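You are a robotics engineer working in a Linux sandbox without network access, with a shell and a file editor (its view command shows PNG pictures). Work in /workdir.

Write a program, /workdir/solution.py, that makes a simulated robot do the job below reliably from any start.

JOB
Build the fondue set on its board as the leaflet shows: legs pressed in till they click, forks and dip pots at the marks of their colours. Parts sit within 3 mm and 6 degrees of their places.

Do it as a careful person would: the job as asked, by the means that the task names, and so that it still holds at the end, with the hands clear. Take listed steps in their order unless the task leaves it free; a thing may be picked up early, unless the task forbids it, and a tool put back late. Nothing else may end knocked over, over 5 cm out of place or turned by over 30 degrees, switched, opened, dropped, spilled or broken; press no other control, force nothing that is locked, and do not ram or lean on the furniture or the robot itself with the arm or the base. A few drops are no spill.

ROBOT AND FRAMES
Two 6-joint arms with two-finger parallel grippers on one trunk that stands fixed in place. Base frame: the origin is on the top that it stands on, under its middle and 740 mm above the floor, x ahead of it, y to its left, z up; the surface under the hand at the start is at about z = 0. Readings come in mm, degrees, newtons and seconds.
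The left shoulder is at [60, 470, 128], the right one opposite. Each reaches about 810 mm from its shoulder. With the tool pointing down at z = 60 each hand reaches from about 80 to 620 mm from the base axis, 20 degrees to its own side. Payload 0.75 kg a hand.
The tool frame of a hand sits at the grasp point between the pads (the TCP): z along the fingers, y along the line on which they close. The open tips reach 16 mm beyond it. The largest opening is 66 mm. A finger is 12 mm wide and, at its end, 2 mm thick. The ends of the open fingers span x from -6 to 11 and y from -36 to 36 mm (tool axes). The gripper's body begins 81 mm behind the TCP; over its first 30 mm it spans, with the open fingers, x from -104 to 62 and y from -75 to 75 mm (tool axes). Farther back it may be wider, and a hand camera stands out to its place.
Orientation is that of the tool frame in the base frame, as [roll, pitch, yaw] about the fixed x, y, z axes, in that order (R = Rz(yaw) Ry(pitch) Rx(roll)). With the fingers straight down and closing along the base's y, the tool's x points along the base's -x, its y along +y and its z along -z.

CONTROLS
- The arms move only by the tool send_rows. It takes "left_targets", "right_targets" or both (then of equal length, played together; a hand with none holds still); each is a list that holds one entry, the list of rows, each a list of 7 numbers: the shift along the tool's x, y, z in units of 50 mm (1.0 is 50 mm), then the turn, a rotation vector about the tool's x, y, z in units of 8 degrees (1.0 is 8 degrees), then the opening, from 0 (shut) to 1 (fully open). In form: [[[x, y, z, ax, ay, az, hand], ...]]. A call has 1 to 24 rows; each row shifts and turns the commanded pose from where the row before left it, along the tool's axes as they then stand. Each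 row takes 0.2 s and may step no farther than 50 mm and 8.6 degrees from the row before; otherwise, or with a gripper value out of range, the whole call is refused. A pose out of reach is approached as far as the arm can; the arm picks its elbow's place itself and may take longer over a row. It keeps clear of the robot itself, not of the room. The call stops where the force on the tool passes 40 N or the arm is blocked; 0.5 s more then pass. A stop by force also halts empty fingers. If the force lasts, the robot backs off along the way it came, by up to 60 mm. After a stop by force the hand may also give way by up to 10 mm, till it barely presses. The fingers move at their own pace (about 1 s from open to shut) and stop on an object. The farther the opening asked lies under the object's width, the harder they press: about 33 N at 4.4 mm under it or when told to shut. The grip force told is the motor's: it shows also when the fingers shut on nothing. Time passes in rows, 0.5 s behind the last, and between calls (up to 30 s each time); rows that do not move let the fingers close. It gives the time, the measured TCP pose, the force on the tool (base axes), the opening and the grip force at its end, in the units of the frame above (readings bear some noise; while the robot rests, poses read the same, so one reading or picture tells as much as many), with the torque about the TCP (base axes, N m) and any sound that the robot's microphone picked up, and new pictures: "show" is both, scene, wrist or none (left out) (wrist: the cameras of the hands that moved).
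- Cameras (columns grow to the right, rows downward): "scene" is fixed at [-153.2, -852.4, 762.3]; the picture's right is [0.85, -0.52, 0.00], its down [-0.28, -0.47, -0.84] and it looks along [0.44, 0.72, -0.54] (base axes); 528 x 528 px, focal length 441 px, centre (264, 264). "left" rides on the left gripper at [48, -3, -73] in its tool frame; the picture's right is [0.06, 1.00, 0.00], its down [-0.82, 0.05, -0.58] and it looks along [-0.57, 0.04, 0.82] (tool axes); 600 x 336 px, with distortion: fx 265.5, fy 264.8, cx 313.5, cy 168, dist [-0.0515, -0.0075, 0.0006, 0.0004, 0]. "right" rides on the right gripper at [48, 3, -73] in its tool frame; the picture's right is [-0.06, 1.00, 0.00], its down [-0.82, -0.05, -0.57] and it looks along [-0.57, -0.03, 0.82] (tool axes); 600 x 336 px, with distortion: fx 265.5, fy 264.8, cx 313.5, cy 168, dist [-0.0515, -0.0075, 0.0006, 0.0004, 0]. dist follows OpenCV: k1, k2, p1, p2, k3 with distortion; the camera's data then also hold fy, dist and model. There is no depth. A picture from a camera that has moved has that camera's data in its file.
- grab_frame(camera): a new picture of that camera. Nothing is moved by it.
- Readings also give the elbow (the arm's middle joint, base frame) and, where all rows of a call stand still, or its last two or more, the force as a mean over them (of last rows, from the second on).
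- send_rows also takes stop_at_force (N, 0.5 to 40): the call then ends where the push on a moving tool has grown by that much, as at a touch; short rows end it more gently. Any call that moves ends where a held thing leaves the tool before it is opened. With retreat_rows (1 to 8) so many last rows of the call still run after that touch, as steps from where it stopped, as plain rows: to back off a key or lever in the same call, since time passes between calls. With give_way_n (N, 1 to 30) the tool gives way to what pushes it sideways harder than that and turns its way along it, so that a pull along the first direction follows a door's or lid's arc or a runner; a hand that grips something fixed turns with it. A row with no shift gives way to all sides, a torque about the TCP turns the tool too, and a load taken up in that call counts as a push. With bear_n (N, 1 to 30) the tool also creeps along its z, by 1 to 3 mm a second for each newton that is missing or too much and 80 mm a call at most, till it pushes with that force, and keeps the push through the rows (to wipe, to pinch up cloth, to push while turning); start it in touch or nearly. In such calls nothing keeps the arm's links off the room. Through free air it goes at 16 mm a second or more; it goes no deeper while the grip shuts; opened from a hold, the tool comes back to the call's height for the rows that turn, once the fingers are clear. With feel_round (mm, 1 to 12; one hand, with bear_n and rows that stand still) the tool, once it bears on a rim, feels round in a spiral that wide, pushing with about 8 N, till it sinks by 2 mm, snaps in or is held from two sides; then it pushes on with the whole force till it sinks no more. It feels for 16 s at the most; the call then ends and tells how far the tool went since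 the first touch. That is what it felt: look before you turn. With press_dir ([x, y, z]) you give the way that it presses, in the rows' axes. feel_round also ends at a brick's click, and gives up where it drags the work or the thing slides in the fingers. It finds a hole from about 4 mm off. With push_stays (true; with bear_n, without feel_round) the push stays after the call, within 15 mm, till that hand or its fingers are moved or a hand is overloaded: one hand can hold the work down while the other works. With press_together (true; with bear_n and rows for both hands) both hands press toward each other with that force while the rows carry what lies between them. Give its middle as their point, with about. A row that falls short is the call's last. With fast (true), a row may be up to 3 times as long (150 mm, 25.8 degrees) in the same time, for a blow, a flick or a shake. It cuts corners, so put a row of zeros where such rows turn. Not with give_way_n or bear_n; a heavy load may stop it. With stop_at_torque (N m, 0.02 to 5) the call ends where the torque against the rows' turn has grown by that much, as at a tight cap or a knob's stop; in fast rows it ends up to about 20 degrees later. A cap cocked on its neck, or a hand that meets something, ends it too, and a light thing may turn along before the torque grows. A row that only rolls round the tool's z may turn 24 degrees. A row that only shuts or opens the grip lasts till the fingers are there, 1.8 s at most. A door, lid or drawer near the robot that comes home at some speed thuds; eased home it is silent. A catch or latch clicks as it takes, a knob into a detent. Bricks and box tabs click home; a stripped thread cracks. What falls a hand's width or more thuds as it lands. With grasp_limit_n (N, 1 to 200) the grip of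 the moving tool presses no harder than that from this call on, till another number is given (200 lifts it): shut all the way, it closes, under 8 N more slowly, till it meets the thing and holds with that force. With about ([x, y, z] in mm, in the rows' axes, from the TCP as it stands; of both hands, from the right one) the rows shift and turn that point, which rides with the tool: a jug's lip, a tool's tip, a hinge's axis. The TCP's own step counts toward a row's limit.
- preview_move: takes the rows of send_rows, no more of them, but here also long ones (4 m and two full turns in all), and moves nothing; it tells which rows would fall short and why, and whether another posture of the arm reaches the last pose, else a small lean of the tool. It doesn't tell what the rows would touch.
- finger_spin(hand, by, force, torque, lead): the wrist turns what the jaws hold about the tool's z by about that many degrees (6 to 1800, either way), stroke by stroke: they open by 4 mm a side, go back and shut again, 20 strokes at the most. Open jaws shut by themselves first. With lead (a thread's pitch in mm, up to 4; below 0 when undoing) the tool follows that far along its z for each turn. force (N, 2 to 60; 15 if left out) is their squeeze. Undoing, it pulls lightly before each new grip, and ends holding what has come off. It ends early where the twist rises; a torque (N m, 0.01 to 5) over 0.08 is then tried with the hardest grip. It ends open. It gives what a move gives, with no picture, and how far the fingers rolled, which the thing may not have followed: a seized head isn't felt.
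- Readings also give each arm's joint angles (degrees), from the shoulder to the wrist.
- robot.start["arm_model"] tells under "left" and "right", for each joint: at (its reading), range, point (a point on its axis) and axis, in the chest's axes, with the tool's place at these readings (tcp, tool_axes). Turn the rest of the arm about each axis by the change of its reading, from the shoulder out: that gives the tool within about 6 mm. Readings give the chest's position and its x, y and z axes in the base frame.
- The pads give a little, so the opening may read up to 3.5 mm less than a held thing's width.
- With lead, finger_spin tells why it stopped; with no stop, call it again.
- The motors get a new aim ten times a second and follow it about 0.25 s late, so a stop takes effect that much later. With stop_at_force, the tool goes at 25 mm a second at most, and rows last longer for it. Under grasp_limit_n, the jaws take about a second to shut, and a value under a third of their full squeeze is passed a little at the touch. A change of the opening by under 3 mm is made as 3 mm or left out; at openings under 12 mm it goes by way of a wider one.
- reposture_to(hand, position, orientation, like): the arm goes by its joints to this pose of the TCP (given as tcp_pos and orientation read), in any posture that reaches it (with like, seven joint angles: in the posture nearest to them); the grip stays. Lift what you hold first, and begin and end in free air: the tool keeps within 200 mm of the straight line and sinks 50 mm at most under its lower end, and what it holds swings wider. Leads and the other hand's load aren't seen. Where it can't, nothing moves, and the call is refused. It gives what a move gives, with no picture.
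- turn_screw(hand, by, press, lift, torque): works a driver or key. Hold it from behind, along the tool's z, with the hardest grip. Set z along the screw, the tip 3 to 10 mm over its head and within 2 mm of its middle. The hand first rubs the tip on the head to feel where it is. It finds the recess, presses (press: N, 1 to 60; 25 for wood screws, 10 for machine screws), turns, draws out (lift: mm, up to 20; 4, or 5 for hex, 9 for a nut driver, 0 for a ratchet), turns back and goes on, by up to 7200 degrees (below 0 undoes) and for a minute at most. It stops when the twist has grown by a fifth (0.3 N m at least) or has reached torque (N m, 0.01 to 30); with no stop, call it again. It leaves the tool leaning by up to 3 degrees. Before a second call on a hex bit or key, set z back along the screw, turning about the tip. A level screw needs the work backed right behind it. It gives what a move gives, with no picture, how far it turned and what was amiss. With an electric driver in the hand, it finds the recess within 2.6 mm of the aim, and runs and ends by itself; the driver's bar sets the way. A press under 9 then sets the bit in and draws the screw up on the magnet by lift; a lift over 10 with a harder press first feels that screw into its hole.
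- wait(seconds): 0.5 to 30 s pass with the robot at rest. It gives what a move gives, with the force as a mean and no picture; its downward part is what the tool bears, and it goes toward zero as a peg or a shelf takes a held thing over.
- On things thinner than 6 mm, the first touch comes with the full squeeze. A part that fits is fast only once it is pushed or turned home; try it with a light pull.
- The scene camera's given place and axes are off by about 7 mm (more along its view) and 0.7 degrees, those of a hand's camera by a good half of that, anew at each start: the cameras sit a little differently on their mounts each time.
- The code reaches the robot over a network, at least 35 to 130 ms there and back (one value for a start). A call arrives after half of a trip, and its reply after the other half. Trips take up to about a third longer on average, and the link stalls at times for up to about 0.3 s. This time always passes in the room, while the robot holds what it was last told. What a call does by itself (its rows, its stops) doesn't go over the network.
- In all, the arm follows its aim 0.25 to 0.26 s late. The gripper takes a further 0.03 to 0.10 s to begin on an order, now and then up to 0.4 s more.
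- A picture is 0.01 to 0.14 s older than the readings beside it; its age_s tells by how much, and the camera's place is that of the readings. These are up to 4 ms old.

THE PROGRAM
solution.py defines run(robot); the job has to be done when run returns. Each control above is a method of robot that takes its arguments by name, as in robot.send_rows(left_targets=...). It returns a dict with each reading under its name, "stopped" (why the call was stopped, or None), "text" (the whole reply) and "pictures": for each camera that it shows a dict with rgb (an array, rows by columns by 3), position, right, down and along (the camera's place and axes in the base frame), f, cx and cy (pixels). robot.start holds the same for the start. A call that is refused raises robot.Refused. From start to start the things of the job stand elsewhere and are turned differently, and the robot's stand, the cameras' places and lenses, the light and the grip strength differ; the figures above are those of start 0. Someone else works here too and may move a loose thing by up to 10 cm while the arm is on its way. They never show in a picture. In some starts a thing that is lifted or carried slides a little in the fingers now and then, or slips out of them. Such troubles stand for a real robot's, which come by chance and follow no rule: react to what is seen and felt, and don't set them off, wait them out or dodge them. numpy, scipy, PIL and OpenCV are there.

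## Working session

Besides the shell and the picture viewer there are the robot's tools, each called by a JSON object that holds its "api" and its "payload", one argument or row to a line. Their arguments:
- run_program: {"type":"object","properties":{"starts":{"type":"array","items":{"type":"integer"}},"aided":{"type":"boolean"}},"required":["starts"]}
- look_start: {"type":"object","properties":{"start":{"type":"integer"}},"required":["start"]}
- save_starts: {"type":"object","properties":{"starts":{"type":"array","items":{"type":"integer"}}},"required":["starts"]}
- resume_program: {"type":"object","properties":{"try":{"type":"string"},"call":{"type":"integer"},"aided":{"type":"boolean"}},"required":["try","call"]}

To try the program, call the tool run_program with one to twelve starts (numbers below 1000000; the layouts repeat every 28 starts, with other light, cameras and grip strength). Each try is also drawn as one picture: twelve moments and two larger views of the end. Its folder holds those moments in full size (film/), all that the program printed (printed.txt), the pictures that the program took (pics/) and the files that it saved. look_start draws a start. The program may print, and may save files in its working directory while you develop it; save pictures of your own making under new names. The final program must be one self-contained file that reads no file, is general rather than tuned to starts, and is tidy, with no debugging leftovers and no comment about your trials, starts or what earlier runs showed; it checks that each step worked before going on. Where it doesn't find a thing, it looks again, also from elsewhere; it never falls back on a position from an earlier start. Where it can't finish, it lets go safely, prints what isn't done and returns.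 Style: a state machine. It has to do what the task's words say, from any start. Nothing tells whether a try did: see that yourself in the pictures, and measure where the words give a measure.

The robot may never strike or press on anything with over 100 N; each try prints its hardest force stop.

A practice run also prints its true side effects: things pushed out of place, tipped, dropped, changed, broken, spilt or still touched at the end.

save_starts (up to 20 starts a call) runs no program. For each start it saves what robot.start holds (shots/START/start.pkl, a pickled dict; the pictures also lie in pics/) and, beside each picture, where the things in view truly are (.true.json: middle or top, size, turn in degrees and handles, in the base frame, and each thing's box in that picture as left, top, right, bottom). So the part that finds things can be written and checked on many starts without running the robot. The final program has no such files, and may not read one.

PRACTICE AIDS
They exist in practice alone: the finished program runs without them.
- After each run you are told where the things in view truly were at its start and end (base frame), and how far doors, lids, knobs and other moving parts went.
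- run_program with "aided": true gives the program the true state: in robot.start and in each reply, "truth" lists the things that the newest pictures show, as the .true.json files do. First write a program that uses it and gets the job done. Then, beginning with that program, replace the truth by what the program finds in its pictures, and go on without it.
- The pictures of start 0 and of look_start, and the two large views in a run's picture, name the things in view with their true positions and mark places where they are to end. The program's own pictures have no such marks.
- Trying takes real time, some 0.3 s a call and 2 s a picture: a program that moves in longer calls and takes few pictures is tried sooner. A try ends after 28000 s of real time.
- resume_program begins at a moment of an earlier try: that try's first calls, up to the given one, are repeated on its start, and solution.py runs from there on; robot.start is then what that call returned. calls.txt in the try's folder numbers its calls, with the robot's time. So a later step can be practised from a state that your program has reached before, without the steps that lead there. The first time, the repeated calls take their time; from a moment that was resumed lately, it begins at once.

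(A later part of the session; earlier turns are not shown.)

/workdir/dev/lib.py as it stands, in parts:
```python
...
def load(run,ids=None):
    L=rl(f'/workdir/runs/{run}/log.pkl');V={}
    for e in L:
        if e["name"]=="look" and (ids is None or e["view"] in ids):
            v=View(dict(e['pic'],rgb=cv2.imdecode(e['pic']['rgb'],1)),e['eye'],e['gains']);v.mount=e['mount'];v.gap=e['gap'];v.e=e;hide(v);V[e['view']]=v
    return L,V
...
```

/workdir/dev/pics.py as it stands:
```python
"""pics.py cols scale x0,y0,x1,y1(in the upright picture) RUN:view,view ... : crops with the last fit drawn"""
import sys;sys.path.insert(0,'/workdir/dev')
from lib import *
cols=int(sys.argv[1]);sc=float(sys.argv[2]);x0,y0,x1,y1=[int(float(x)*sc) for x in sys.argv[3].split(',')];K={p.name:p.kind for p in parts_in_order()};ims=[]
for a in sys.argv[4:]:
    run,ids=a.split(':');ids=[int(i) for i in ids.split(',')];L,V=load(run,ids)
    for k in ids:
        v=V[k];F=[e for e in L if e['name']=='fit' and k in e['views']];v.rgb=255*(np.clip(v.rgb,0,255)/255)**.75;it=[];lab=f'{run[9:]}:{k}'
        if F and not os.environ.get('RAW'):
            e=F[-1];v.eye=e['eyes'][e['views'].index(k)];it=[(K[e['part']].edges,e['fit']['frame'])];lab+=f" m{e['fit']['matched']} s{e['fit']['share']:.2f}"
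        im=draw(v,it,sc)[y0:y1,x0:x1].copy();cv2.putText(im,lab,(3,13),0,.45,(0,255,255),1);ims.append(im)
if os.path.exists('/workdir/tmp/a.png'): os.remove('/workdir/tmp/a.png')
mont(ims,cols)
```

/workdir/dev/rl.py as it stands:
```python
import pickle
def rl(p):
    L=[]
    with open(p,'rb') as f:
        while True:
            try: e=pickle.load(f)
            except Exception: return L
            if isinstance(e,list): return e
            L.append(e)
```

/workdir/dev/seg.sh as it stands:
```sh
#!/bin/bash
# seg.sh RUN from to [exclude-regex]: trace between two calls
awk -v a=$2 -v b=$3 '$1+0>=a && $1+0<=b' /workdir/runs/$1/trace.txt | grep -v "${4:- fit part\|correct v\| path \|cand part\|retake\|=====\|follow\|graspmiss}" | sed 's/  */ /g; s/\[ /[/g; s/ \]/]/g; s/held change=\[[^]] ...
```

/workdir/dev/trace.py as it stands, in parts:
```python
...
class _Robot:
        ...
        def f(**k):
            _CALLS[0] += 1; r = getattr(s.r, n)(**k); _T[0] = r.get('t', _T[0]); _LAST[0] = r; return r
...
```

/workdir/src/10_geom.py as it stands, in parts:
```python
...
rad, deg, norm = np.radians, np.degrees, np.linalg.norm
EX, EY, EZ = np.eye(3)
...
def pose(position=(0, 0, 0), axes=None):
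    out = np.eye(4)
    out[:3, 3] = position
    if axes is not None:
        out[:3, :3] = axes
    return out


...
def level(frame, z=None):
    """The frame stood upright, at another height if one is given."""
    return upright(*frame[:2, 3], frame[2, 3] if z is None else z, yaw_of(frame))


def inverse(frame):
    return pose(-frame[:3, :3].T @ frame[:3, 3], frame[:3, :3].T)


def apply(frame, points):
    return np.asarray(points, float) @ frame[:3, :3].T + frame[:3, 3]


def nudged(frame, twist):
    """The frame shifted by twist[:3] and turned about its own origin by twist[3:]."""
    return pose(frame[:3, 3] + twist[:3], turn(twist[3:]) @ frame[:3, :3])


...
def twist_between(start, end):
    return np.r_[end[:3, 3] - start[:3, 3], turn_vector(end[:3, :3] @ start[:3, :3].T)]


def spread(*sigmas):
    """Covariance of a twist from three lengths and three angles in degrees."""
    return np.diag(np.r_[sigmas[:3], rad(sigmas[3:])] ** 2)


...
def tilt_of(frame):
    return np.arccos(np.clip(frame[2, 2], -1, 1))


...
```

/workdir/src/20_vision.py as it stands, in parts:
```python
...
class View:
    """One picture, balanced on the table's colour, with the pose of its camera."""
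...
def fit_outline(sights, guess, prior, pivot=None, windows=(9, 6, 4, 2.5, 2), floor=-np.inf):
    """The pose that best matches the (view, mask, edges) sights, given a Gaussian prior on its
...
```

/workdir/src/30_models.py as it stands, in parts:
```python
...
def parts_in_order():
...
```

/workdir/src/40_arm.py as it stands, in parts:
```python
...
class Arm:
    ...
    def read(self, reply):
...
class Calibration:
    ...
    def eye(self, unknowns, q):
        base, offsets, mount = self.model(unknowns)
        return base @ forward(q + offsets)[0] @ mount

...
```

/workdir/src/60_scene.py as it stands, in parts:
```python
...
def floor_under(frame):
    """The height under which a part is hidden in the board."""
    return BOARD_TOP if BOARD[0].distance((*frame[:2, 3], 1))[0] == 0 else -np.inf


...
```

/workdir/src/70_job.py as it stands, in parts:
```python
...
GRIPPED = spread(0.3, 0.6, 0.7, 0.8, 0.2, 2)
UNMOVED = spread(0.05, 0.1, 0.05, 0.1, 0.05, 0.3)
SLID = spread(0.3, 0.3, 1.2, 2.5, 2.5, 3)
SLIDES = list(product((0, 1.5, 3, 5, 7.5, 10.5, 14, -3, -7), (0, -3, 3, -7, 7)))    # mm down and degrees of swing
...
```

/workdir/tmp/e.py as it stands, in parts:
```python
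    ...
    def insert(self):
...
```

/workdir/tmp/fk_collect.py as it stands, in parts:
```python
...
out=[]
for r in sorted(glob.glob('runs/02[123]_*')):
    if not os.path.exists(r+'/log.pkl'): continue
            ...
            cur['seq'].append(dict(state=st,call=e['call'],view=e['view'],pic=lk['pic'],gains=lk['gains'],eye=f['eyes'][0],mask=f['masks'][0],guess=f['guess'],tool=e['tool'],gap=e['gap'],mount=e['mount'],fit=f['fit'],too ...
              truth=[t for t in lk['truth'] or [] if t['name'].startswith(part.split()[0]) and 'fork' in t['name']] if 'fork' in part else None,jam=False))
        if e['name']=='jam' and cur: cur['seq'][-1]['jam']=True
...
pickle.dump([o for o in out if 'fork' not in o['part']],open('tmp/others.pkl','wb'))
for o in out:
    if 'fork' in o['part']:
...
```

```bash
cd /workdir; grep "plan part=purple" runs/024_start77/trace.txt | cut -c1-200; W=150 bash dev/seg.sh 024_start77 640 690 | head -50;  W=170 bash dev/seg.sh 024_start77 743 790 | head -50
```

```text
637 1025 l plan part=purple fork cost=2.85 style=(1, 40) angle=180 steps=2 goal=[ 50. 135.  29.] final=True
791 1260 r plan part=purple fork cost=0.92 style=(1, 13) angle=330 steps=23 goal=[ 50. 135.  29.] final=True
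646 l gripping miss=[-1.46 -0.31 -1.18] close=[0.14 -0.02 -1.23] good=True
648 l held slid=[-0.56 -0.27 -0.54 -0.03 -0.01 -0.05] scores=[20.28 20.28 0.59 0.59] took=False v=252
650 l held slid=[-3.95 -0.28 3.66 -0.11 -2.51 -0.21] scores=[19.39 27.61 0.58 0.83] took=True v=253
653 l held slid=[0.34 0.72 -0.25 -0.1 0.11 0.36] scores=[26.17 27.42 0.83 0.86] took=False v=254
654 l send {'rows': 8, 'options': {}} None [] tcp [50.78 135.57 270.81] F [12. -21.5 10.] gap 13.3
655 l held slid=[0.88 0.77 -0.7 -0.02 0.41 0.47] scores=[24.77 26.5 0.8 0.83] took=False v=255
655 l aligned miss=[0.5 -0.2 107.31]
657 l held slid=[-0.26 1.3 0.28 -0.14 -0.25 0.67] scores=[23.3 25.62 0.72 0.8] took=False v=256
657 l lowered miss=[1.27 -1.14 102.01]
657 jam part=purple fork jams=1
658 l send {'rows': 10, 'options': {}} None [] tcp [50.88 136.48 276.91] F [11.8 -20.1 9.4] gap 13.3
659 l held slid=[0.63 1.06 -0.5 -0.13 0.27 0.53] scores=[24.56 26.63 0.77 0.83] took=False v=257
659 l aligned miss=[1. 1.23 113.54]
660 l send {'rows': 9, 'options': {}} None [] tcp [49.26 134.85 270.3] F [13.6 -21.3 8.5] gap 13.3
661 l held slid=[0.52 0.46 -0.45 -0.04 0.23 0.26] scores=[24.33 25.87 0.8 0.8] took=False v=258
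661 l aligned miss=[-1.74 -0.89 106.9]
662 l send {'rows': 10, 'options': {}} None [] tcp [50.05 135.47 272.67] F [12.7 -21.4 8.3] gap 13.3
663 l held slid=[0.57 0.67 -0.41 -0.04 0.23 0.38] scores=[24.76 25.84 0.77 0.83] took=False v=259
663 l aligned miss=[0.51 -0.18 109.01]
665 l held slid=[2.04 1.09 -1.79 -0.08 1.17 0.58] scores=[21.97 25.05 0.71 0.8] took=False v=260
665 l lowered miss=[2.04 -1.77 102.23]
665 jam part=purple fork jams=2
666 l send {'rows': 10, 'options': {}} None [] tcp [47.03 137.84 273.] F [11.9 -22.4 9.1] gap 13.3
667 l held slid=[0.24 0.63 -0.26 -0.12 0.07 0.29] scores=[23.37 24.4 0.71 0.74] took=False v=261
667 l aligned miss=[-2.7 0.45 109.74]
668 l send {'rows': 9, 'options': {}} None [] tcp [49.78 137.78 272.88] F [12.1 -21.2 8.9] gap 13.3
669 l held slid=[0.76 0.79 -0.68 -0.09 0.36 0.41] scores=[22.99 24.72 0.69 0.77] took=False v=262
669 l aligned miss=[0.82 -0.67 109.42]
670 l send {'rows': 9, 'options': {}} None [] tcp [50.45 138.45 272.51] F [12.2 -21.7 9.6] gap 13.3
671 l held slid=[-0.07 0.54 -0.01 -0.04 -0.1 0.32] scores=[23.54 24.58 0.71 0.69] took=False v=263
671 l aligned miss=[1.94 0.94 108.9]
672 l send {'rows': 9, 'options': {}} None [] tcp [48.84 137.96 274.09] F [12.2 -21.4 8.8] gap 13.3
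673 l held slid=[0.58 0.19 -0.53 -0.01 0.27 0.14] scores=[23.44 24.28 0.71 0.71] took=False v=264
673 l aligned miss=[-0.57 0.1 110.59]
675 l held slid=[0.63 0.48 -0.64 -0.06 0.31 0.26] scores=[22.65 24.3 0.69 0.74] took=False v=265
675 l lowered miss=[-1.1 1.39 102.31]
675 jam part=purple fork jams=3
676 l send {'rows': 10, 'options': {}} None [] tcp [51.72 133.88 274.04] F [13.2 -21.9 9.7] gap 13.3
677 l held slid=[0.44 0.68 -0.47 -0.13 0.2 0.31] scores=[22.86 24.29 0.69 0.77] took=False v=266
677 l aligned miss=[0.88 0.34 110.76]
678 l send {'rows': 9, 'options': {}} None [] tcp [50.55 132.3 273.31] F [12.5 -21.7 9.8] gap 13.3
679 l held slid=[0.94 -0.16 -0.87 0.04 0.48 -0.02] scores=[22.22 24.14 0.66 0.71] took=False v=267
679 l aligned miss=[-0.69 -1.78 109.76]
680 l send {'rows': 9, 'options': {}} None [] tcp [50.63 134.68 274.05] F [12.5 -22.6 9.1] gap 13.3
681 l held slid=[0.49 1. -0.43 -0.12 0.2 0.51] scores=[22.53 24.59 0.69 0.77] took=False v=268
681 l aligned miss=[-0.81 0.62 110.7]
683 l held slid=[0.74 0.04 -0.69 -0.13 0.37 -0.06] scores=[21.37 22.91 0.68 0.74] took=False v=269
683 l lowered miss=[1.4 -2.74 101.99]
683 jam part=purple fork jams=4
684 l send {'rows': 10, 'options': {}} None [] tcp [48.33 134.76 273.2] F [12.1 -21.6 8.8] gap 13.3
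743 l held slid=[-1.46 0. 1.31 0.11 -0.91 0.13] scores=[20.05 19.83 0.65 0.57] took=False v=299
743 l aligned miss=[0.64 0.64 108.81]
745 l held slid=[0.11 0.3 -0.18 0.12 0.01 0.32] scores=[19.3 20.64 0.56 0.54] took=False v=300
745 l lowered miss=[1.61 -5.18 101.33]
745 jam part=purple fork jams=12
745 failed part=purple fork reason=it doesn't go down
746 l send {'rows': 6, 'options': {}} None [] tcp [52. 130.33 285.54] F [-11.2 20.1 -11.5] gap 13.0
747 l held slid=[0.01 0.46 -0.17 0.11 -0.02 0.42] scores=[19.03 20.4 0.56 0.57] took=False v=301
750 l held slid=[-0.05 0.35 -0.12 0.15 -0.05 0.38] scores=[22.39 22.97 0.68 0.69] took=False v=302
752 l held slid=[0.79 0.44 -0.88 0.04 0.44 0.32] scores=[22.19 24.04 0.65 0.74] took=False v=303
752 l aligned miss=[1.31 1.27 112.76]
754 l held slid=[0.05 0.49 -0.19 0.11 0. 0.42] scores=[22.24 22.88 0.68 0.66] took=False v=304
754 l aligned miss=[0.25 0.85 113.74]
756 l held slid=[0.97 0.18 -0.99 0.23 0.59 0.32] scores=[22.18 22.75 0.66 0.69] took=False v=305
756 l lowered miss=[4.57 -5.76 99.31]
756 jam part=purple fork jams=1
758 l held slid=[1.24 0.38 -1.39 -0.05 0.79 0.19] scores=[21.49 21.63 0.63 0.6] took=False v=306
758 l aligned miss=[0.32 0.42 108.74]
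760 l held slid=[-1.59 0.8 1.23 0.03 -0.95 0.53] scores=[20.7 20.55 0.6 0.6] took=False v=307
760 l lowered miss=[-0.62 0.71 90.47]
762 l held slid=[-0.1 2.44 1.79 -0.77 -0.51 0.73] scores=[10.71 16.25 0.31 0.42] took=True v=308
762 l aligned miss=[0.39 1.07 25.84]
764 l held slid=[-1.32 0.55 1.47 -0.1 -0.84 0.24] scores=[13.14 15.89 0.33 0.42] took=False v=309
764 l aligned miss=[-0.27 -0.96 25.02]
766 l held slid=[-1.77 0.66 1.82 -0.23 -1.09 0.17] scores=[13.73 15.9 0.36 0.42] took=False v=310
766 l aligned miss=[0. 0.92 23.32]
768 l held slid=[2.08 0.3 0.21 0.05 0.65 0.21] scores=[5.39 11.98 0.14 0.33] took=True v=311
768 l lowered miss=[1.36 -3.02 5.89]
768 jam part=purple fork jams=1
770 l held slid=[5.61 1.62 4.78 -1.05 0.64 -0.19] scores=[6.23 12.59 0.22 0.33] took=False v=312
770 l aligned miss=[-0.23 0.24 23.96]
772 l held slid=[-0.76 0.94 1.09 -0.22 -0.54 0.34] scores=[7.66 10.15 0.25 0.3] took=False v=313
772 l lowered miss=[0.91 -0.66 1.71]
778 l handle score=0 turned=None view=315
781 l handle score=0 turned=None view=316
785 l handle score=0 turned=None view=317
787 l handle score=0 turned=None view=318
787 failed part=purple fork reason=not seen at its place
```

```bash
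cd /workdir; export OMP_NUM_THREADS=1 OPENBLAS_NUM_THREADS=1; python3 - <<'E'
import sys;sys.path.insert(0,'/workdir/dev')
from lib import *
L=rl('runs/024_start77/log.pkl');ft={e['views'][-1]:e for e in L if e['name']=='fit' and e['part']=='purple fork'}
for e in L:
    if e['name']=='look' and e['view'] in (249,250,251,252,253,254,255,256,258,304,305,307,311,313,314,315):
        t=[t for t in e['truth'] or [] if 'purple fo' in t['name']];f=ft.get(e['view'])
        print(e['view'],e['call'],t and (t[0]['centre'],t[0].get('tilt')), f and ((apply(f['fit']['frame'],80*EZ)+(320,-200,0)).round(1),deg(tilt_of(f['fit']['frame'])).round(1)),deg(e['q']).round())
E
python3 dev/pics.py 3 1.4 150,20,450,336 024_start77:251,252,253,255,256,313
```

```text
249 642 ([360.0, 349.0, 106.0], 0) (array([360.9, 350.6, 107.1]), np.float64(0.0)) [  7. -19. 123. -39.  73.  94.]
250 644 ([360.0, 349.0, 106.0], 0) (array([361.2, 350.3, 106.9]), np.float64(0.0)) [  4. -17. 125. -40.  69.  95.]
251 646 ([360.0, 349.0, 106.0], 0) (array([360.9, 351.1, 107.8]), np.float64(0.0)) [ -1. -14. 127. -42.  62.  95.]
252 648 ([360.0, 349.0, 106.0], 0) (array([360.7, 350.6, 107.5]), np.float64(0.2)) [ -1. -14. 127. -42.  62.  95.]
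253 650 ([359.0, 351.0, 226.0], 1) (array([359.6, 350.6, 227.3]), np.float64(1.8)) [ -1. -18. 107. -35.  80.  77.]
254 653 ([370.0, -65.0, 235.0], 3) (array([370.3, -65.8, 235.3]), np.float64(0.4)) [-61.  36.  33.   2.  75.   3.]
255 655 ([371.0, -65.0, 216.0], 3) (array([370.8, -65.1, 216.3]), np.float64(0.2)) [-61.  33.  42.   2.  69.   2.]
256 657 ([371.0, -64.0, 211.0], 2) (array([370.3, -64.6, 211. ]), np.float64(1.3)) [-61.  30.  48.   3.  64.   2.]
258 661 ([369.0, -65.0, 216.0], 3) (array([368.8, -65.9, 215.9]), np.float64(0.4)) [-61.  33.  42.   2.  69.   2.]
304 754 ([359.0, 356.0, 221.0], 8) (array([360.4, 351.9, 221.5]), np.float64(0.6)) [ -2. -18. 108. -34.  79.  77.]
305 756 ([360.0, 353.0, 207.0], 11) (array([363.4, 347.1, 207.1]), np.float64(1.9)) [ -2. -18. 111. -35.  76.  80.]
307 760 ([357.0, 358.0, 199.0], 13) (array([360.2, 351.7, 198.3]), np.float64(0.2)) [ -2. -17. 112. -34.  76.  79.]
311 768 ([351.0, 375.0, 128.0], 49) (array([362.3, 348.6, 112.2]), np.float64(0.7)) [ -2. -13. 125. -39.  63.  90.]
313 772 ([351.0, 378.0, 126.0], 52) (array([361.9, 350.5, 109.5]), np.float64(0.4)) [ -2. -13. 125. -38.  63.  90.]
314 775 ([336.0, 391.0, 136.0], 91) (array([359.2, 350.3, 107.8]), np.float64(0.1)) [  5. -16. 120. -36.  74.  90.]
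315 778 ([336.0, 391.0, 136.0], 91) (array([360.2, 351.5, 107.8]), np.float64(0.1)) [-22.  -8.  92.   2.  97.  -3.]
```

View /workdir/tmp/a.png

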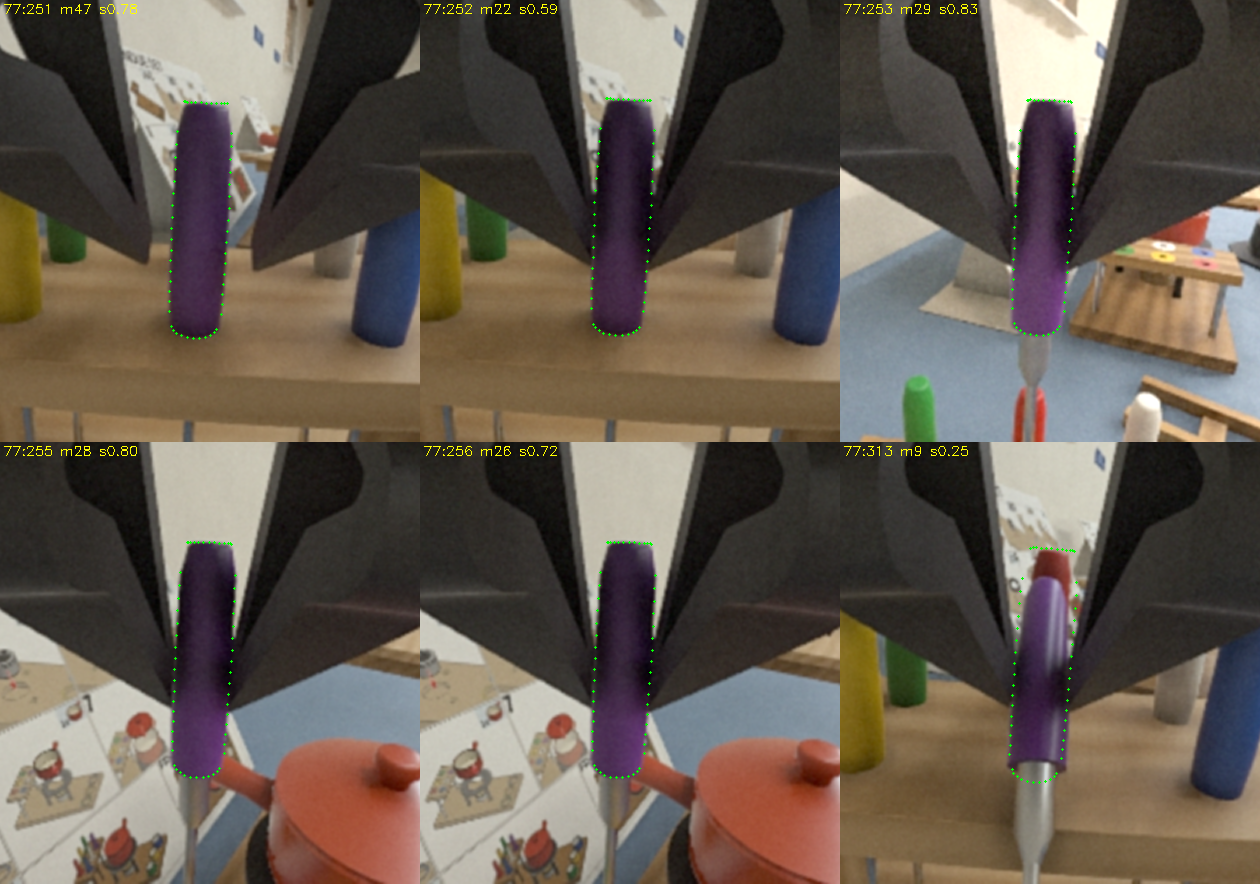

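```bash
cd /workdir; export OMP_NUM_THREADS=1 OPENBLAS_NUM_THREADS=1; sed -i "s/runs\/02\[123\]_/runs\/02[1-9]_/; s/^for o in out:/for o in []:/" tmp/fk_collect.py; python3 tmp/fk_collect.py; python3 - <<'E'
import sys;sys.path.insert(0,'/workdir/dev')
from lib import *
import collections,re
F=pickle.load(open('tmp/forks.pkl','rb'));D=collections.defaultdict(list)
for o in F:
    s=o['seq'];lean=round(180-deg(tilt_of(inverse(s[0]['guess'])@s[0]['tool'])));lean=min((3,5,13,21,30,40),key=lambda l:abs(l-lean))
    al=[x for x in s[:next((i for i,x in enumerate(s) if x['state']=='LOWER'),len(s))]]
    D[lean].append((sum(x['jam'] for x in s),al[-1]['truth'][0].get('tilt',-1) if al[-1]['truth'] else -1,len(al)-3))
for k,v in sorted(D.items()): v=np.array(v);print(k,len(v),'jammed',(v[:,0]>0).sum(),'tilt',np.bincount(v[v[:,1]>=0,1]),'aligns %.1f'%v[:,2].mean())
for f in ('tmp/pa0.txt','tmp/pa1.txt'):
    for l in open(f):
        k=re.findall(r'k ([LR]-?\d+:\d+)',l)
        if any(int(x[1:].split(':')[0])>=21 for x in k): print(l[:24],k)
o=[o for o in F if o['run']=='024_start77' and 'purple' in o['part']][0]
print([(x['view'],x['state'][0],*x['truth'][0]['centre'][:2],x['truth'][0]['tilt']) for i,x in enumerate(o['seq'][:-12]) if x['state']=='LOWER' or o['seq'][i+1]['state']=='LOWER'])
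E
```

```text
125
3 1 jammed 0 tilt [1] aligns 1.0
5 96 jammed 5 tilt [64 29  1  1  0  0  1] aligns 2.7
13 10 jammed 1 tilt [8 2] aligns 2.0
21 10 jammed 3 tilt [2 5 0 1 1 1] aligns 3.8
30 6 jammed 0 tilt [3 2 1] aligns 3.3
40 2 jammed 1 tilt [0 1 0 1] aligns 3.5
4 [ 324. -136.] 11 s bur ['L30:2', 'L21:2', 'L13:1', 'L21:2', 'L13:0', 'L13:0']
6 [ 311. -158.] 12 s bur ['L30:2', 'L21:2', 'L21:1', 'L21:2', 'L13:1', 'L13:0']
7 [ 297. -141.] 9 s bur  ['L30:2', 'L21:2', 'L13:1', 'L13:2', 'L13:0', 'L5:0']
21 [ 286. -210.] 11 s bu ['L40:3', 'L30:3', 'L30:2', 'L30:3', 'L30:2', 'L21:1']
[(255, 'A', 371.0, -65.0, 3), (256, 'L', 371.0, -64.0, 2), (259, 'A', 371.0, -64.0, 3), (260, 'L', 370.0, -64.0, 3), (264, 'A', 369.0, -62.0, 4), (265, 'L', 368.0, -60.0, 3), (268, 'A', 370.0, -65.0, 4), (269, 'L', 370.0, -64.0, 4), (270, 'A', 368.0, -64.0, 5), (271, 'L', 368.0, -63.0, 5), (275, 'A', 372.0, -61.0, 6), (276, 'L', 372.0, -60.0, 6), (279, 'A', 366.0, -59.0, 7), (280, 'L', 366.0, -58.0, 6), (284, 'A', 372.0, -66.0, 7), (285, 'L', 373.0, -65.0, 7), (289, 'A', 366.0, -60.0, 8), (290, 'L', 365.0, -59.0, 7), (291, 'A', 373.0, -64.0, 8), (292, 'L', 373.0, -63.0, 7), (295, 'A', 370.0, -57.0, 8), (296, 'L', 370.0, -56.0, 7), (299, 'A', 369.0, -65.0, 8), (300, 'L', 369.0, -65.0, 8)]
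```

```bash
cd /workdir; export OMP_NUM_THREADS=1 OPENBLAS_NUM_THREADS=1; python3 - <<'E'
import sys;sys.path.insert(0,'/workdir/dev')
from lib import *
K={p.name:p.kind for p in parts_in_order()}
for o in pickle.load(open('tmp/forks.pkl','rb'))+pickle.load(open('tmp/others.pkl','rb')):
    k=K[o['part']]
    for a,x in zip(o['seq'],o['seq'][1:]):
        if x['took'] and x['state'] in('LIFT','CARRY','ALIGN'):
            P=pose(apply(x['tool'],k.pads));c=twist_between(P,x['fit']['frame']@inverse(x['guess'])@P);A=level(x['tool'])[:3,:3];c=np.r_[c[:3]@A,deg(c[3:])@A]
            if abs(c[2])>1.6 or norm(c[3:5])>2: print(o['run'][:3],o['run'][-2:],o['part'],x['state'][:2],x['view'],c.round(1),x['scores'][:2].round(),(a['truth'][0]['tilt'],x['truth'][0]['tilt']) if x['truth'] and a['truth'] else '')
E
```

```text
021 62 white fork LI 290 [ 0.3  0.  -5.9 -0.3 -2.6 -0. ] [ 2. 23.] (3, 1)
021 62 white fork AL 419 [-0.1  0.1  0.2  0.2 -3.3 -0.3] [18. 24.] (14, 14)
021 62 white fork AL 434 [-0.1 -0.1 -0.4  2.4 -0.9  0. ] [10. 15.] (15, 35)
022 63 blue fork CA 244 [ 0.1  0.2 -0.6 -0.7 -2.2 -0.1] [10. 26.] (0, 0)
022 63 blue fork AL 245 [-0.  -0.1 -1.4  0.4  2.8  0.1] [16. 26.] (0, 3)
022 63 blue fork AL 246 [ 0.1  0.2  2.8 -0.3 -5.  -0.1] [15. 28.] (3, 1)
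022 63 blue fork AL 258 [ 0.1  0.   1.7 -0.3 -3.  -0. ] [15. 27.] (1, 2)
022 63 blue fork AL 259 [ 0.  -0.1 -1.7  0.3  2.7 -0.1] [16. 25.] (2, 2)
022 63 blue fork AL 263 [ 0.1  0.1  1.8 -0.3 -2.2  0.1] [15. 26.] (1, 1)
022 63 blue fork AL 264 [-0.  -0.2 -1.7  0.4  3.2 -0.3] [17. 25.] (1, 2)
022 63 blue fork AL 265 [ 0.1  0.2  2.4 -0.5 -3.8  0.1] [15. 27.] (2, 2)
022 63 blue fork AL 266 [-0.1 -0.1 -2.2  0.4  4.1 -0.3] [18. 25.] (2, 3)
022 64 purple fork AL 201 [-0.  -0.  -2.   0.3 -5.5  0. ] [13. 21.] (0, 1)
022 64 purple fork AL 202 [-0.  -0.1 -0.2 -0.1 -5.  -0. ] [ 5. 18.] (1, 3)
022 64 purple fork AL 203 [-0.   0.1  2.7 -0.2  2.7 -0. ] [ 5. 20.] (3, 2)
022 67 green fork AL 248 [ 0.1  0.  -5.1  0.4 -1.   0. ] [ 5. 10.] (0, 0)
023 69 red fork LI 140 [-0.   0.1 -0.2 -2.1 -5.6 -0.6] [10. 18.] (1, 1)
024 72 white fork AL 194 [-0.   0.1 -2.3 -0.1 -0.1 -0. ] [ 7. 21.] (0, 0)
024 73 green fork LI 215 [-0.2 -0.2 -2.  -0.7  1.2  0.2] [ 5. 10.] (0, 0)
024 73 green fork CA 216 [-0.  -0.4  1.9  0.6 -1.9  0.5] [13. 22.] (0, 2)
024 75 blue fork CA 218 [-0.1  0.1 -1.7  0.1 -0.3  0.1] [ 5. 21.] (0, 0)
024 77 purple fork LI 253 [ 0.2  0.2 -0.3  0.1  2.5  0.2] [19. 28.] (0, 1)
021 56 pot LI 110 [-0.  -0.2 -1.4 -3.1  0.4  2.4] [ 8. 47.] 
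021 59 pot LI 112 [ 0.  -0.3  1.2  2.7 -0.1  1.4] [ 6. 45.] 
021 62 leg 3 LI 130 [ 0.1 -0.1 -2.2  0.1 -0.9  0. ] [24. 40.] 
021 62 leg 3 CA 131 [ 0.4 -0.1 -2.3  0.2  1.6 -0. ] [32. 43.] 
021 62 pot LI 196 [-0.  -0.1 -0.3 -3.   0.8  3.9] [ 8. 33.] 
021 62 lid LI 208 [-0.3 -0.2  2.6 -0.   0.1 -0.2] [ 4. 69.] 
021 62 blue dip pot AL 222 [ 0.3 -0.1  2.1 -0.7  3.9  0.1] [19. 40.] 
021 62 blue dip pot AL 223 [-0.2  0.   0.9  0.8 -2.  -0.1] [39. 47.] 
021 68 leg 2 CA 69 [ 0.2  0.  -3.9 -0.3  1.2 -0. ] [27. 43.] 
021 68 trivet ring CA 98 [-0.  -0.  -1.   2.   0.4  0.9] [13. 65.] 
021 68 green dip pot LI 154 [-0.3  0.1  1.3 -0.4  4.   0. ] [26. 64.] 
021 68 green dip pot CA 155 [ 0.2 -0.1  1.   0.3 -4.1  0.2] [56. 81.] 
022 57 trivet ring CA 89 [ 0.2 -0.1 -3.4  3.3  0.3  0.5] [ 8. 90.] 
022 57 pot LI 102 [-0.   0.1 -1.2 -3.  -0.9  1.4] [12. 48.] 
022 57 pot CA 103 [ 0.1 -0.6  1.8 -0.   1.1  0.4] [50. 72.] 
022 57 pot LI 118 [ 0.  -0.3  0.2  2.8  0.4  0.8] [ 6. 47.] 
022 57 lid CA 145 [-0.6 -0.1 -2.3  0.  -0.5  0.3] [ 6. 68.] 
022 61 pot LI 118 [ 0.  -0.4  3.3 -1.7 -0.1  0.7] [12. 32.] 
022 61 yellow dip pot LI 157 [-0.3 -0.2  2.2 -0.2  0.2 -4.6] [20. 82.] 
022 61 green dip pot LI 168 [-0.4 -0.1  3.5 -0.3  2.6  0.2] [ 5. 61.] 
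022 62 pot LI 145 [ 0.  -0.5  1.3 -3.   0.3  1.9] [ 9. 58.] 
022 62 pot CA 146 [ 0.1  0.1 -4.9 -0.3 -1.7  0.2] [11. 59.] 
022 63 trivet ring AL 150 [ 0.1 -0.  -1.7 -3.4  0.8 -0. ] [ 16. 107.] 
022 63 pot LI 162 [-0.1 -0.4  1.4  2.   0.9  1. ] [11. 41.] 
022 63 pot CA 163 [-0.1 -0.2 -2.   0.7 -0.1  1.8] [13. 34.] 
022 63 lid CA 173 [ 0.1 -0.3 -2.6 -4.2  0.1 -0. ] [10. 70.] 
022 63 green dip pot LI 207 [ 0.  -0.2  3.5 -1.2 -0.5  0.1] [ 7. 44.] 
022 64 pot LI 120 [ 0.  -0.1  1.   2.4  0.6  0.9] [ 7. 36.] 
022 64 green dip pot LI 179 [-0.6  0.4  2.5 -0.5  0.2 -5.4] [15. 61.] 
022 65 leg 3 CA 83 [ 0.2 -0.  -2.   0.  -0.1 -0. ] [31. 42.] 
022 65 green dip pot CA 159 [-0.1 -0.   3.7  0.5 -0.5 -0. ] [21. 76.] 
022 67 pot LI 117 [ -0.5  -0.7 -13.2  -7.9   2.1  -0.1] [ 0. 54.] 
022 67 pot CA 118 [ 0.1 -0.7 -2.3  1.4 -1.   0.9] [53. 66.] 
022 67 pot AL 121 [ 0.  -0.7 -2.7  3.7 -0.7  0.7] [ 5. 63.] 
022 67 pot LI 132 [ 0.  -0.3  0.   2.  -0.2  0.9] [ 5. 26.] 
022 67 green dip pot LI 188 [-0.1  0.1  2.5 -0.2  0.  -0.2] [23. 67.] 
023 69 pot LI 19 [-0.1 -0.  -2.9 -3.9  0.5  3.6] [ 9. 30.] 
024 71 pot LI 105 [-0.   0.3  0.  -2.3  0.6  0.5] [ 7. 30.] 
024 72 trivet ring CA 102 [ 0.5  0.  -5.   3.1 -0.3  0.2] [ 8. 85.] 
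024 72 pot LI 113 [-0.  -0.3 -0.  -2.4  1.1  1.8] [ 9. 37.] 
024 72 green dip pot CA 165 [ 0.1  0.   6.   0.4 -0.5  0.1] [17. 72.] 
024 73 pot LI 114 [ 0.1 -0.2 -4.2 -2.9 -0.6 -2.6] [ 4. 33.] 
024 75 leg 3 LI 77 [  0.6  -0.2 -14.4  -0.1   0.4  -0.1] [21. 42.] 
024 75 leg 3 AL 79 [ 0.1 -0.2 -2.2  0.2  1.3 -0.2] [42. 51.] 
024 75 pot LI 129 [ 0.1  0.3 -0.  -2.  -0.  -1.4] [ 8. 62.] 
024 75 pot CA 130 [ 0.2  0.  -4.4  0.2 -2.3 -1.3] [13. 56.] 
024 75 lid LI 150 [-0.2  0.   4.  -0.   1.7 -0. ] [12. 49.] 
024 75 blue dip pot LI 160 [-0.2  0.3  2.3 -0.1  0.4 -4.6] [19. 80.] 
024 77 leg 3 LI 153 [-0.1 -0.2  3.6  0.2  0.4  0.2] [18. 31.] 
024 77 pot LI 184 [-0.2 -0.1 -3.  -1.   1.9  0.4] [19. 51.] 
024 78 snuffer LI 39 [-0.4 -0.2  3.  -0.1  0.4  6.4] [ 6. 38.] 
024 78 pot LI 127 [ 0.1 -0.3  2.4 -3.7  1.7  1.9] [ 9. 34.] 
024 78 pot CA 128 [-0.1 -0.4 -2.1  1.6 -1.9  0.3] [29. 51.] 
```

```bash
cd /workdir; export OMP_NUM_THREADS=1 OPENBLAS_NUM_THREADS=1; python3 - <<'E'
s=open('tmp/fk_collect.py').read()
s=s.replace("if 'fork' in part else None","if 'fork' in part else sorted([t for t in lk['truth'] or [] if 'stand leg' in t['name'] and t['foot_top_z'][0]>15 and abs(t['foot_top_z'][0]-f['fit']['frame'][2,3])<6],key=lambda t:-t['centre'][2])[:1]")
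open('tmp/fk_collect.py','w').write(s)
E
python3 tmp/fk_collect.py; cat > tmp/fk4.py <<'E'
import sys;sys.path.insert(0,'/workdir/dev')
from lib import *
what=sys.argv[1]
F=[o for o in pickle.load(open('tmp/forks.pkl' if what=='fork' else 'tmp/others.pkl','rb')) if what in o['part'] and not (o['run']=='021_start62' and 'white' in o['part'])]
K={p.name:p for p in parts_in_order()}
def mk(x): return View(dict(x['pic'],rgb=cv2.imdecode(x['pic']['rgb'],1)),x['eye'],x['gains']),np.unpackbits(x['mask'])[:336*600].reshape(336,600)
def step(x,held,part,first,P):
    tool=x['tool'];view,mask=mk(x);kind=part.kind
    axes,pinch=np.kron(np.eye(2),level(tool)[:3,:3]),apply(tool,kind.pads);expected,hinge=tool@held,tool[:3,1]
    off=kind.off_mark and norm((expected-part.seat)[:2,3])>100
    sights=[(view,mask,kind.off_mark if off else kind.edges)];W=(8,6,4,2.5,2) if first and off else (4,2.5,2)
    def fitted(prior,down=0,swing=0):
        guess=nudged(pose(pinch),np.r_[-down*EZ,rad(swing)*hinge])@pose(-pinch)@expected
        return fit_outline(sights,guess,axes@prior@axes.T,pinch,W,floor_under(guess))
    def merit(fit):
        c=twist_between(pose(pinch),fit.frame@inverse(expected)@pose(pinch));return fit.score-0.4*(norm(c[:3])+deg(norm(c[3:])))
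    fit=fitted(P['G'] if first else UNMOVED);took=0
    if not first:
        tiers=[(P['S'],[(d,0) for d in (0,1.5,3,5,-1.5,-3)])]*bool(P.get('S') is not None)+[(SLID,[s for s in SLIDES if -4<s[0]<6])]*(x['state'] in P['swing'])
        for k,(prior,starts) in enumerate(tiers):
            slid=max((fitted(prior,*s) for s in starts),key=merit)
            if merit(slid)>1.1*fit.score+2.5: fit,took=slid,k+1
    if fit.matched>7 and fit.share>.35: held=inverse(tool)@fit.frame
    return held,fit,took
ALL=('LIFT','CARRY','ALIGN','LOWER');G2=spread(.8,.6,1,.8,.2,2);S1=spread(.6,.3,1.2,.8,.3,3);S2=spread(1,.4,1.5,1,.2,3)
VAR=dict(T0=dict(G=GRIPPED,swing=ALL),T1=dict(G=GRIPPED,S=S1,swing=('LOWER',)),T2=dict(G=GRIPPED,S=S1,swing=ALL),T3=dict(G=G2,S=S2,swing=('LOWER',)),T4=dict(G=G2,S=S2,swing=ALL))
for var in sys.argv[2:]:
    E=[];pre=[];tk=np.zeros(3,int)
    for o in F:
        part=K[o['part']];s=o['seq'];held=inverse(s[0]['tool'])@s[0]['guess'];low=False
        for i,x in enumerate(s):
            if x['jam'] or x['state']=='RECOVER': break
            held,fit,took=step(x,held,part,i==0,VAR[var]);tk[took]+=1;t=x['truth'];fr=x['tool']@held;low|=x['state']=='LOWER'
            if t and 'tilt' in t[0] and i>1:
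                e=(fr[2,3]-t[0]['foot_top_z'][0],deg(tilt_of(fr))-t[0]['tilt'],o['run'][1:3]+o['run'][-2:],o['part'][:5],x['view'])
                (E if low else pre).append(e)
    for n,X in (('before',pre),('after',E)):
        e=np.array([x[:2] for x in X]);print(what,var,n,len(e),e.mean(0),e.std(0),{x[2:4]:(x[4],round(float(x[0]),1),round(float(x[1]),1)) for x in X[::-1] if abs(x[0])>2.5 or abs(x[1])>1.9},tk,flush=True)
E
(timeout 570 python3 tmp/fk4.py fork T0 T1 & timeout 570 python3 tmp/fk4.py fork T3 T2; wait)
```

```text
125
fork T3 before 463 [0.   0.02] [0.71 0.47] {('2472', 'red f'): (244, 3.9, -0.5), ('2263', 'blue '): (246, 3.6, -0.1), ('2159', 'white'): (209, 2.9, -1.9)} [1122   81   10]
fork T3 after 506 [-0.14  0.02] [0.89 0.78] {('2269', 'white'): (175, 2.7, -2.4), ('2267', 'green'): (248, -5.5, 0.4), ('2264', 'purpl'): (202, 1.6, 2.7), ('2159', 'blue '): (231, 2.9, 0.2), ('2159', 'white'): (214, 2.6, -2.0)} [1122   81   10]
fork T2 before 463 [ 0.01 -0.  ] [0.62 0.58] {('2477', 'purpl'): (254, 0.3, -2.6), ('2472', 'red f'): (244, 2.8, -1.5), ('2263', 'blue '): (246, 3.3, -0.1), ('2159', 'white'): (209, 3.0, -1.9)} [1109   81   23]
fork T2 after 506 [-0.17 -0.05] [0.64 0.59] {('2471', 'blue '): (218, -1.9, 2.0), ('2264', 'purpl'): (202, 1.4, 2.7), ('2159', 'white'): (214, 2.7, -2.0)} [1109   81   23]Traceback (most recent call last):
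  File "/workdir/tmp/fk4.py", line 33, in <module>
    held,fit,took=step(x,held,part,i==0,VAR[var]);tk[took]+=1;t=x['truth'];fr=x['tool']@held;low|=x['state']=='LOWER'
                  ~~~~^^^^^^^^^^^^^^^^^^^^^^^^^^^
  File "/workdir/tmp/fk4.py", line 19, in step
    tiers=[(P['S'],[(d,0) for d in (0,1.5,3,5,-1.5,-3)])]*bool(P.get('S') is not None)+[(SLID,[s for s in SLIDES if -4<s[0]<6])]*(x['state'] in P['swing'])
            ~^^^^^
KeyError: 'S'
```

```bash
cd /workdir; export OMP_NUM_THREADS=1 OPENBLAS_NUM_THREADS=1; sed -i "s/tiers=\[(P\['S'\],/tiers=[(P.get('S'),/" tmp/fk4.py; (timeout 570 python3 tmp/fk4.py fork T0 T1 & timeout 570 python3 tmp/fk4.py leg T0 T1 T2 T3; wait)
```

```text
leg T0 before 229 [-0.39  0.  ] [0.72 0.4 ] {('2475', 'leg 3'): (78, 7.3, 1.1)} [466  27   0]
leg T0 after 4 [0.01 0.21] [0.18 0.04] {} [466  27   0]
leg T1 before 229 [-0.23  0.03] [1.69 0.42] {('2475', 'leg 3'): (78, 10.9, -0.4)} [470  17   6]
leg T1 after 4 [0.01 0.21] [0.18 0.04] {} [470  17   6]
fork T0 before 463 [ 0.  -0.1] [0.64 0.73] {('2477', 'purpl'): (254, 0.3, -2.6), ('2472', 'red f'): (245, 1.6, -2.6), ('2263', 'blue '): (244, 1.6, 2.6), ('2159', 'white'): (209, 3.0, -1.8)} [1120   93    0]
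fork T0 after 506 [-0.27 -0.09] [0.56 0.58] {('2159', 'white'): (214, 2.7, -1.9)} [1120   93    0]
leg T2 before 229 [-0.4   0.04] [0.94 0.43] {('2475', 'leg 3'): (78, 10.9, -0.4)} [466  16  11]
leg T2 after 4 [0.01 0.21] [0.18 0.04] {} [466  16  11]
leg T3 before 229 [-0.03  0.05] [2.41 0.43] {('2475', 'leg 3'): (78, 16.9, -0.3)} [474  14   5]
leg T3 after 4 [0.04 0.21] [0.18 0.05] {} [474  14   5]
fork T1 before 463 [0.02 0.  ] [0.6  0.46] {('2263', 'blue '): (246, 3.3, -0.1), ('2159', 'white'): (209, 3.0, -1.9)} [1126   81    6]
fork T1 after 506 [-0.13  0.  ] [0.73 0.78] {('2471', 'blue '): (218, -1.9, 2.0), ('2269', 'white'): (175, 1.3, -2.6), ('2264', 'purpl'): (202, 1.4, 2.7), ('2159', 'white'): (214, 2.7, -2.0)} [1126   81    6]
```

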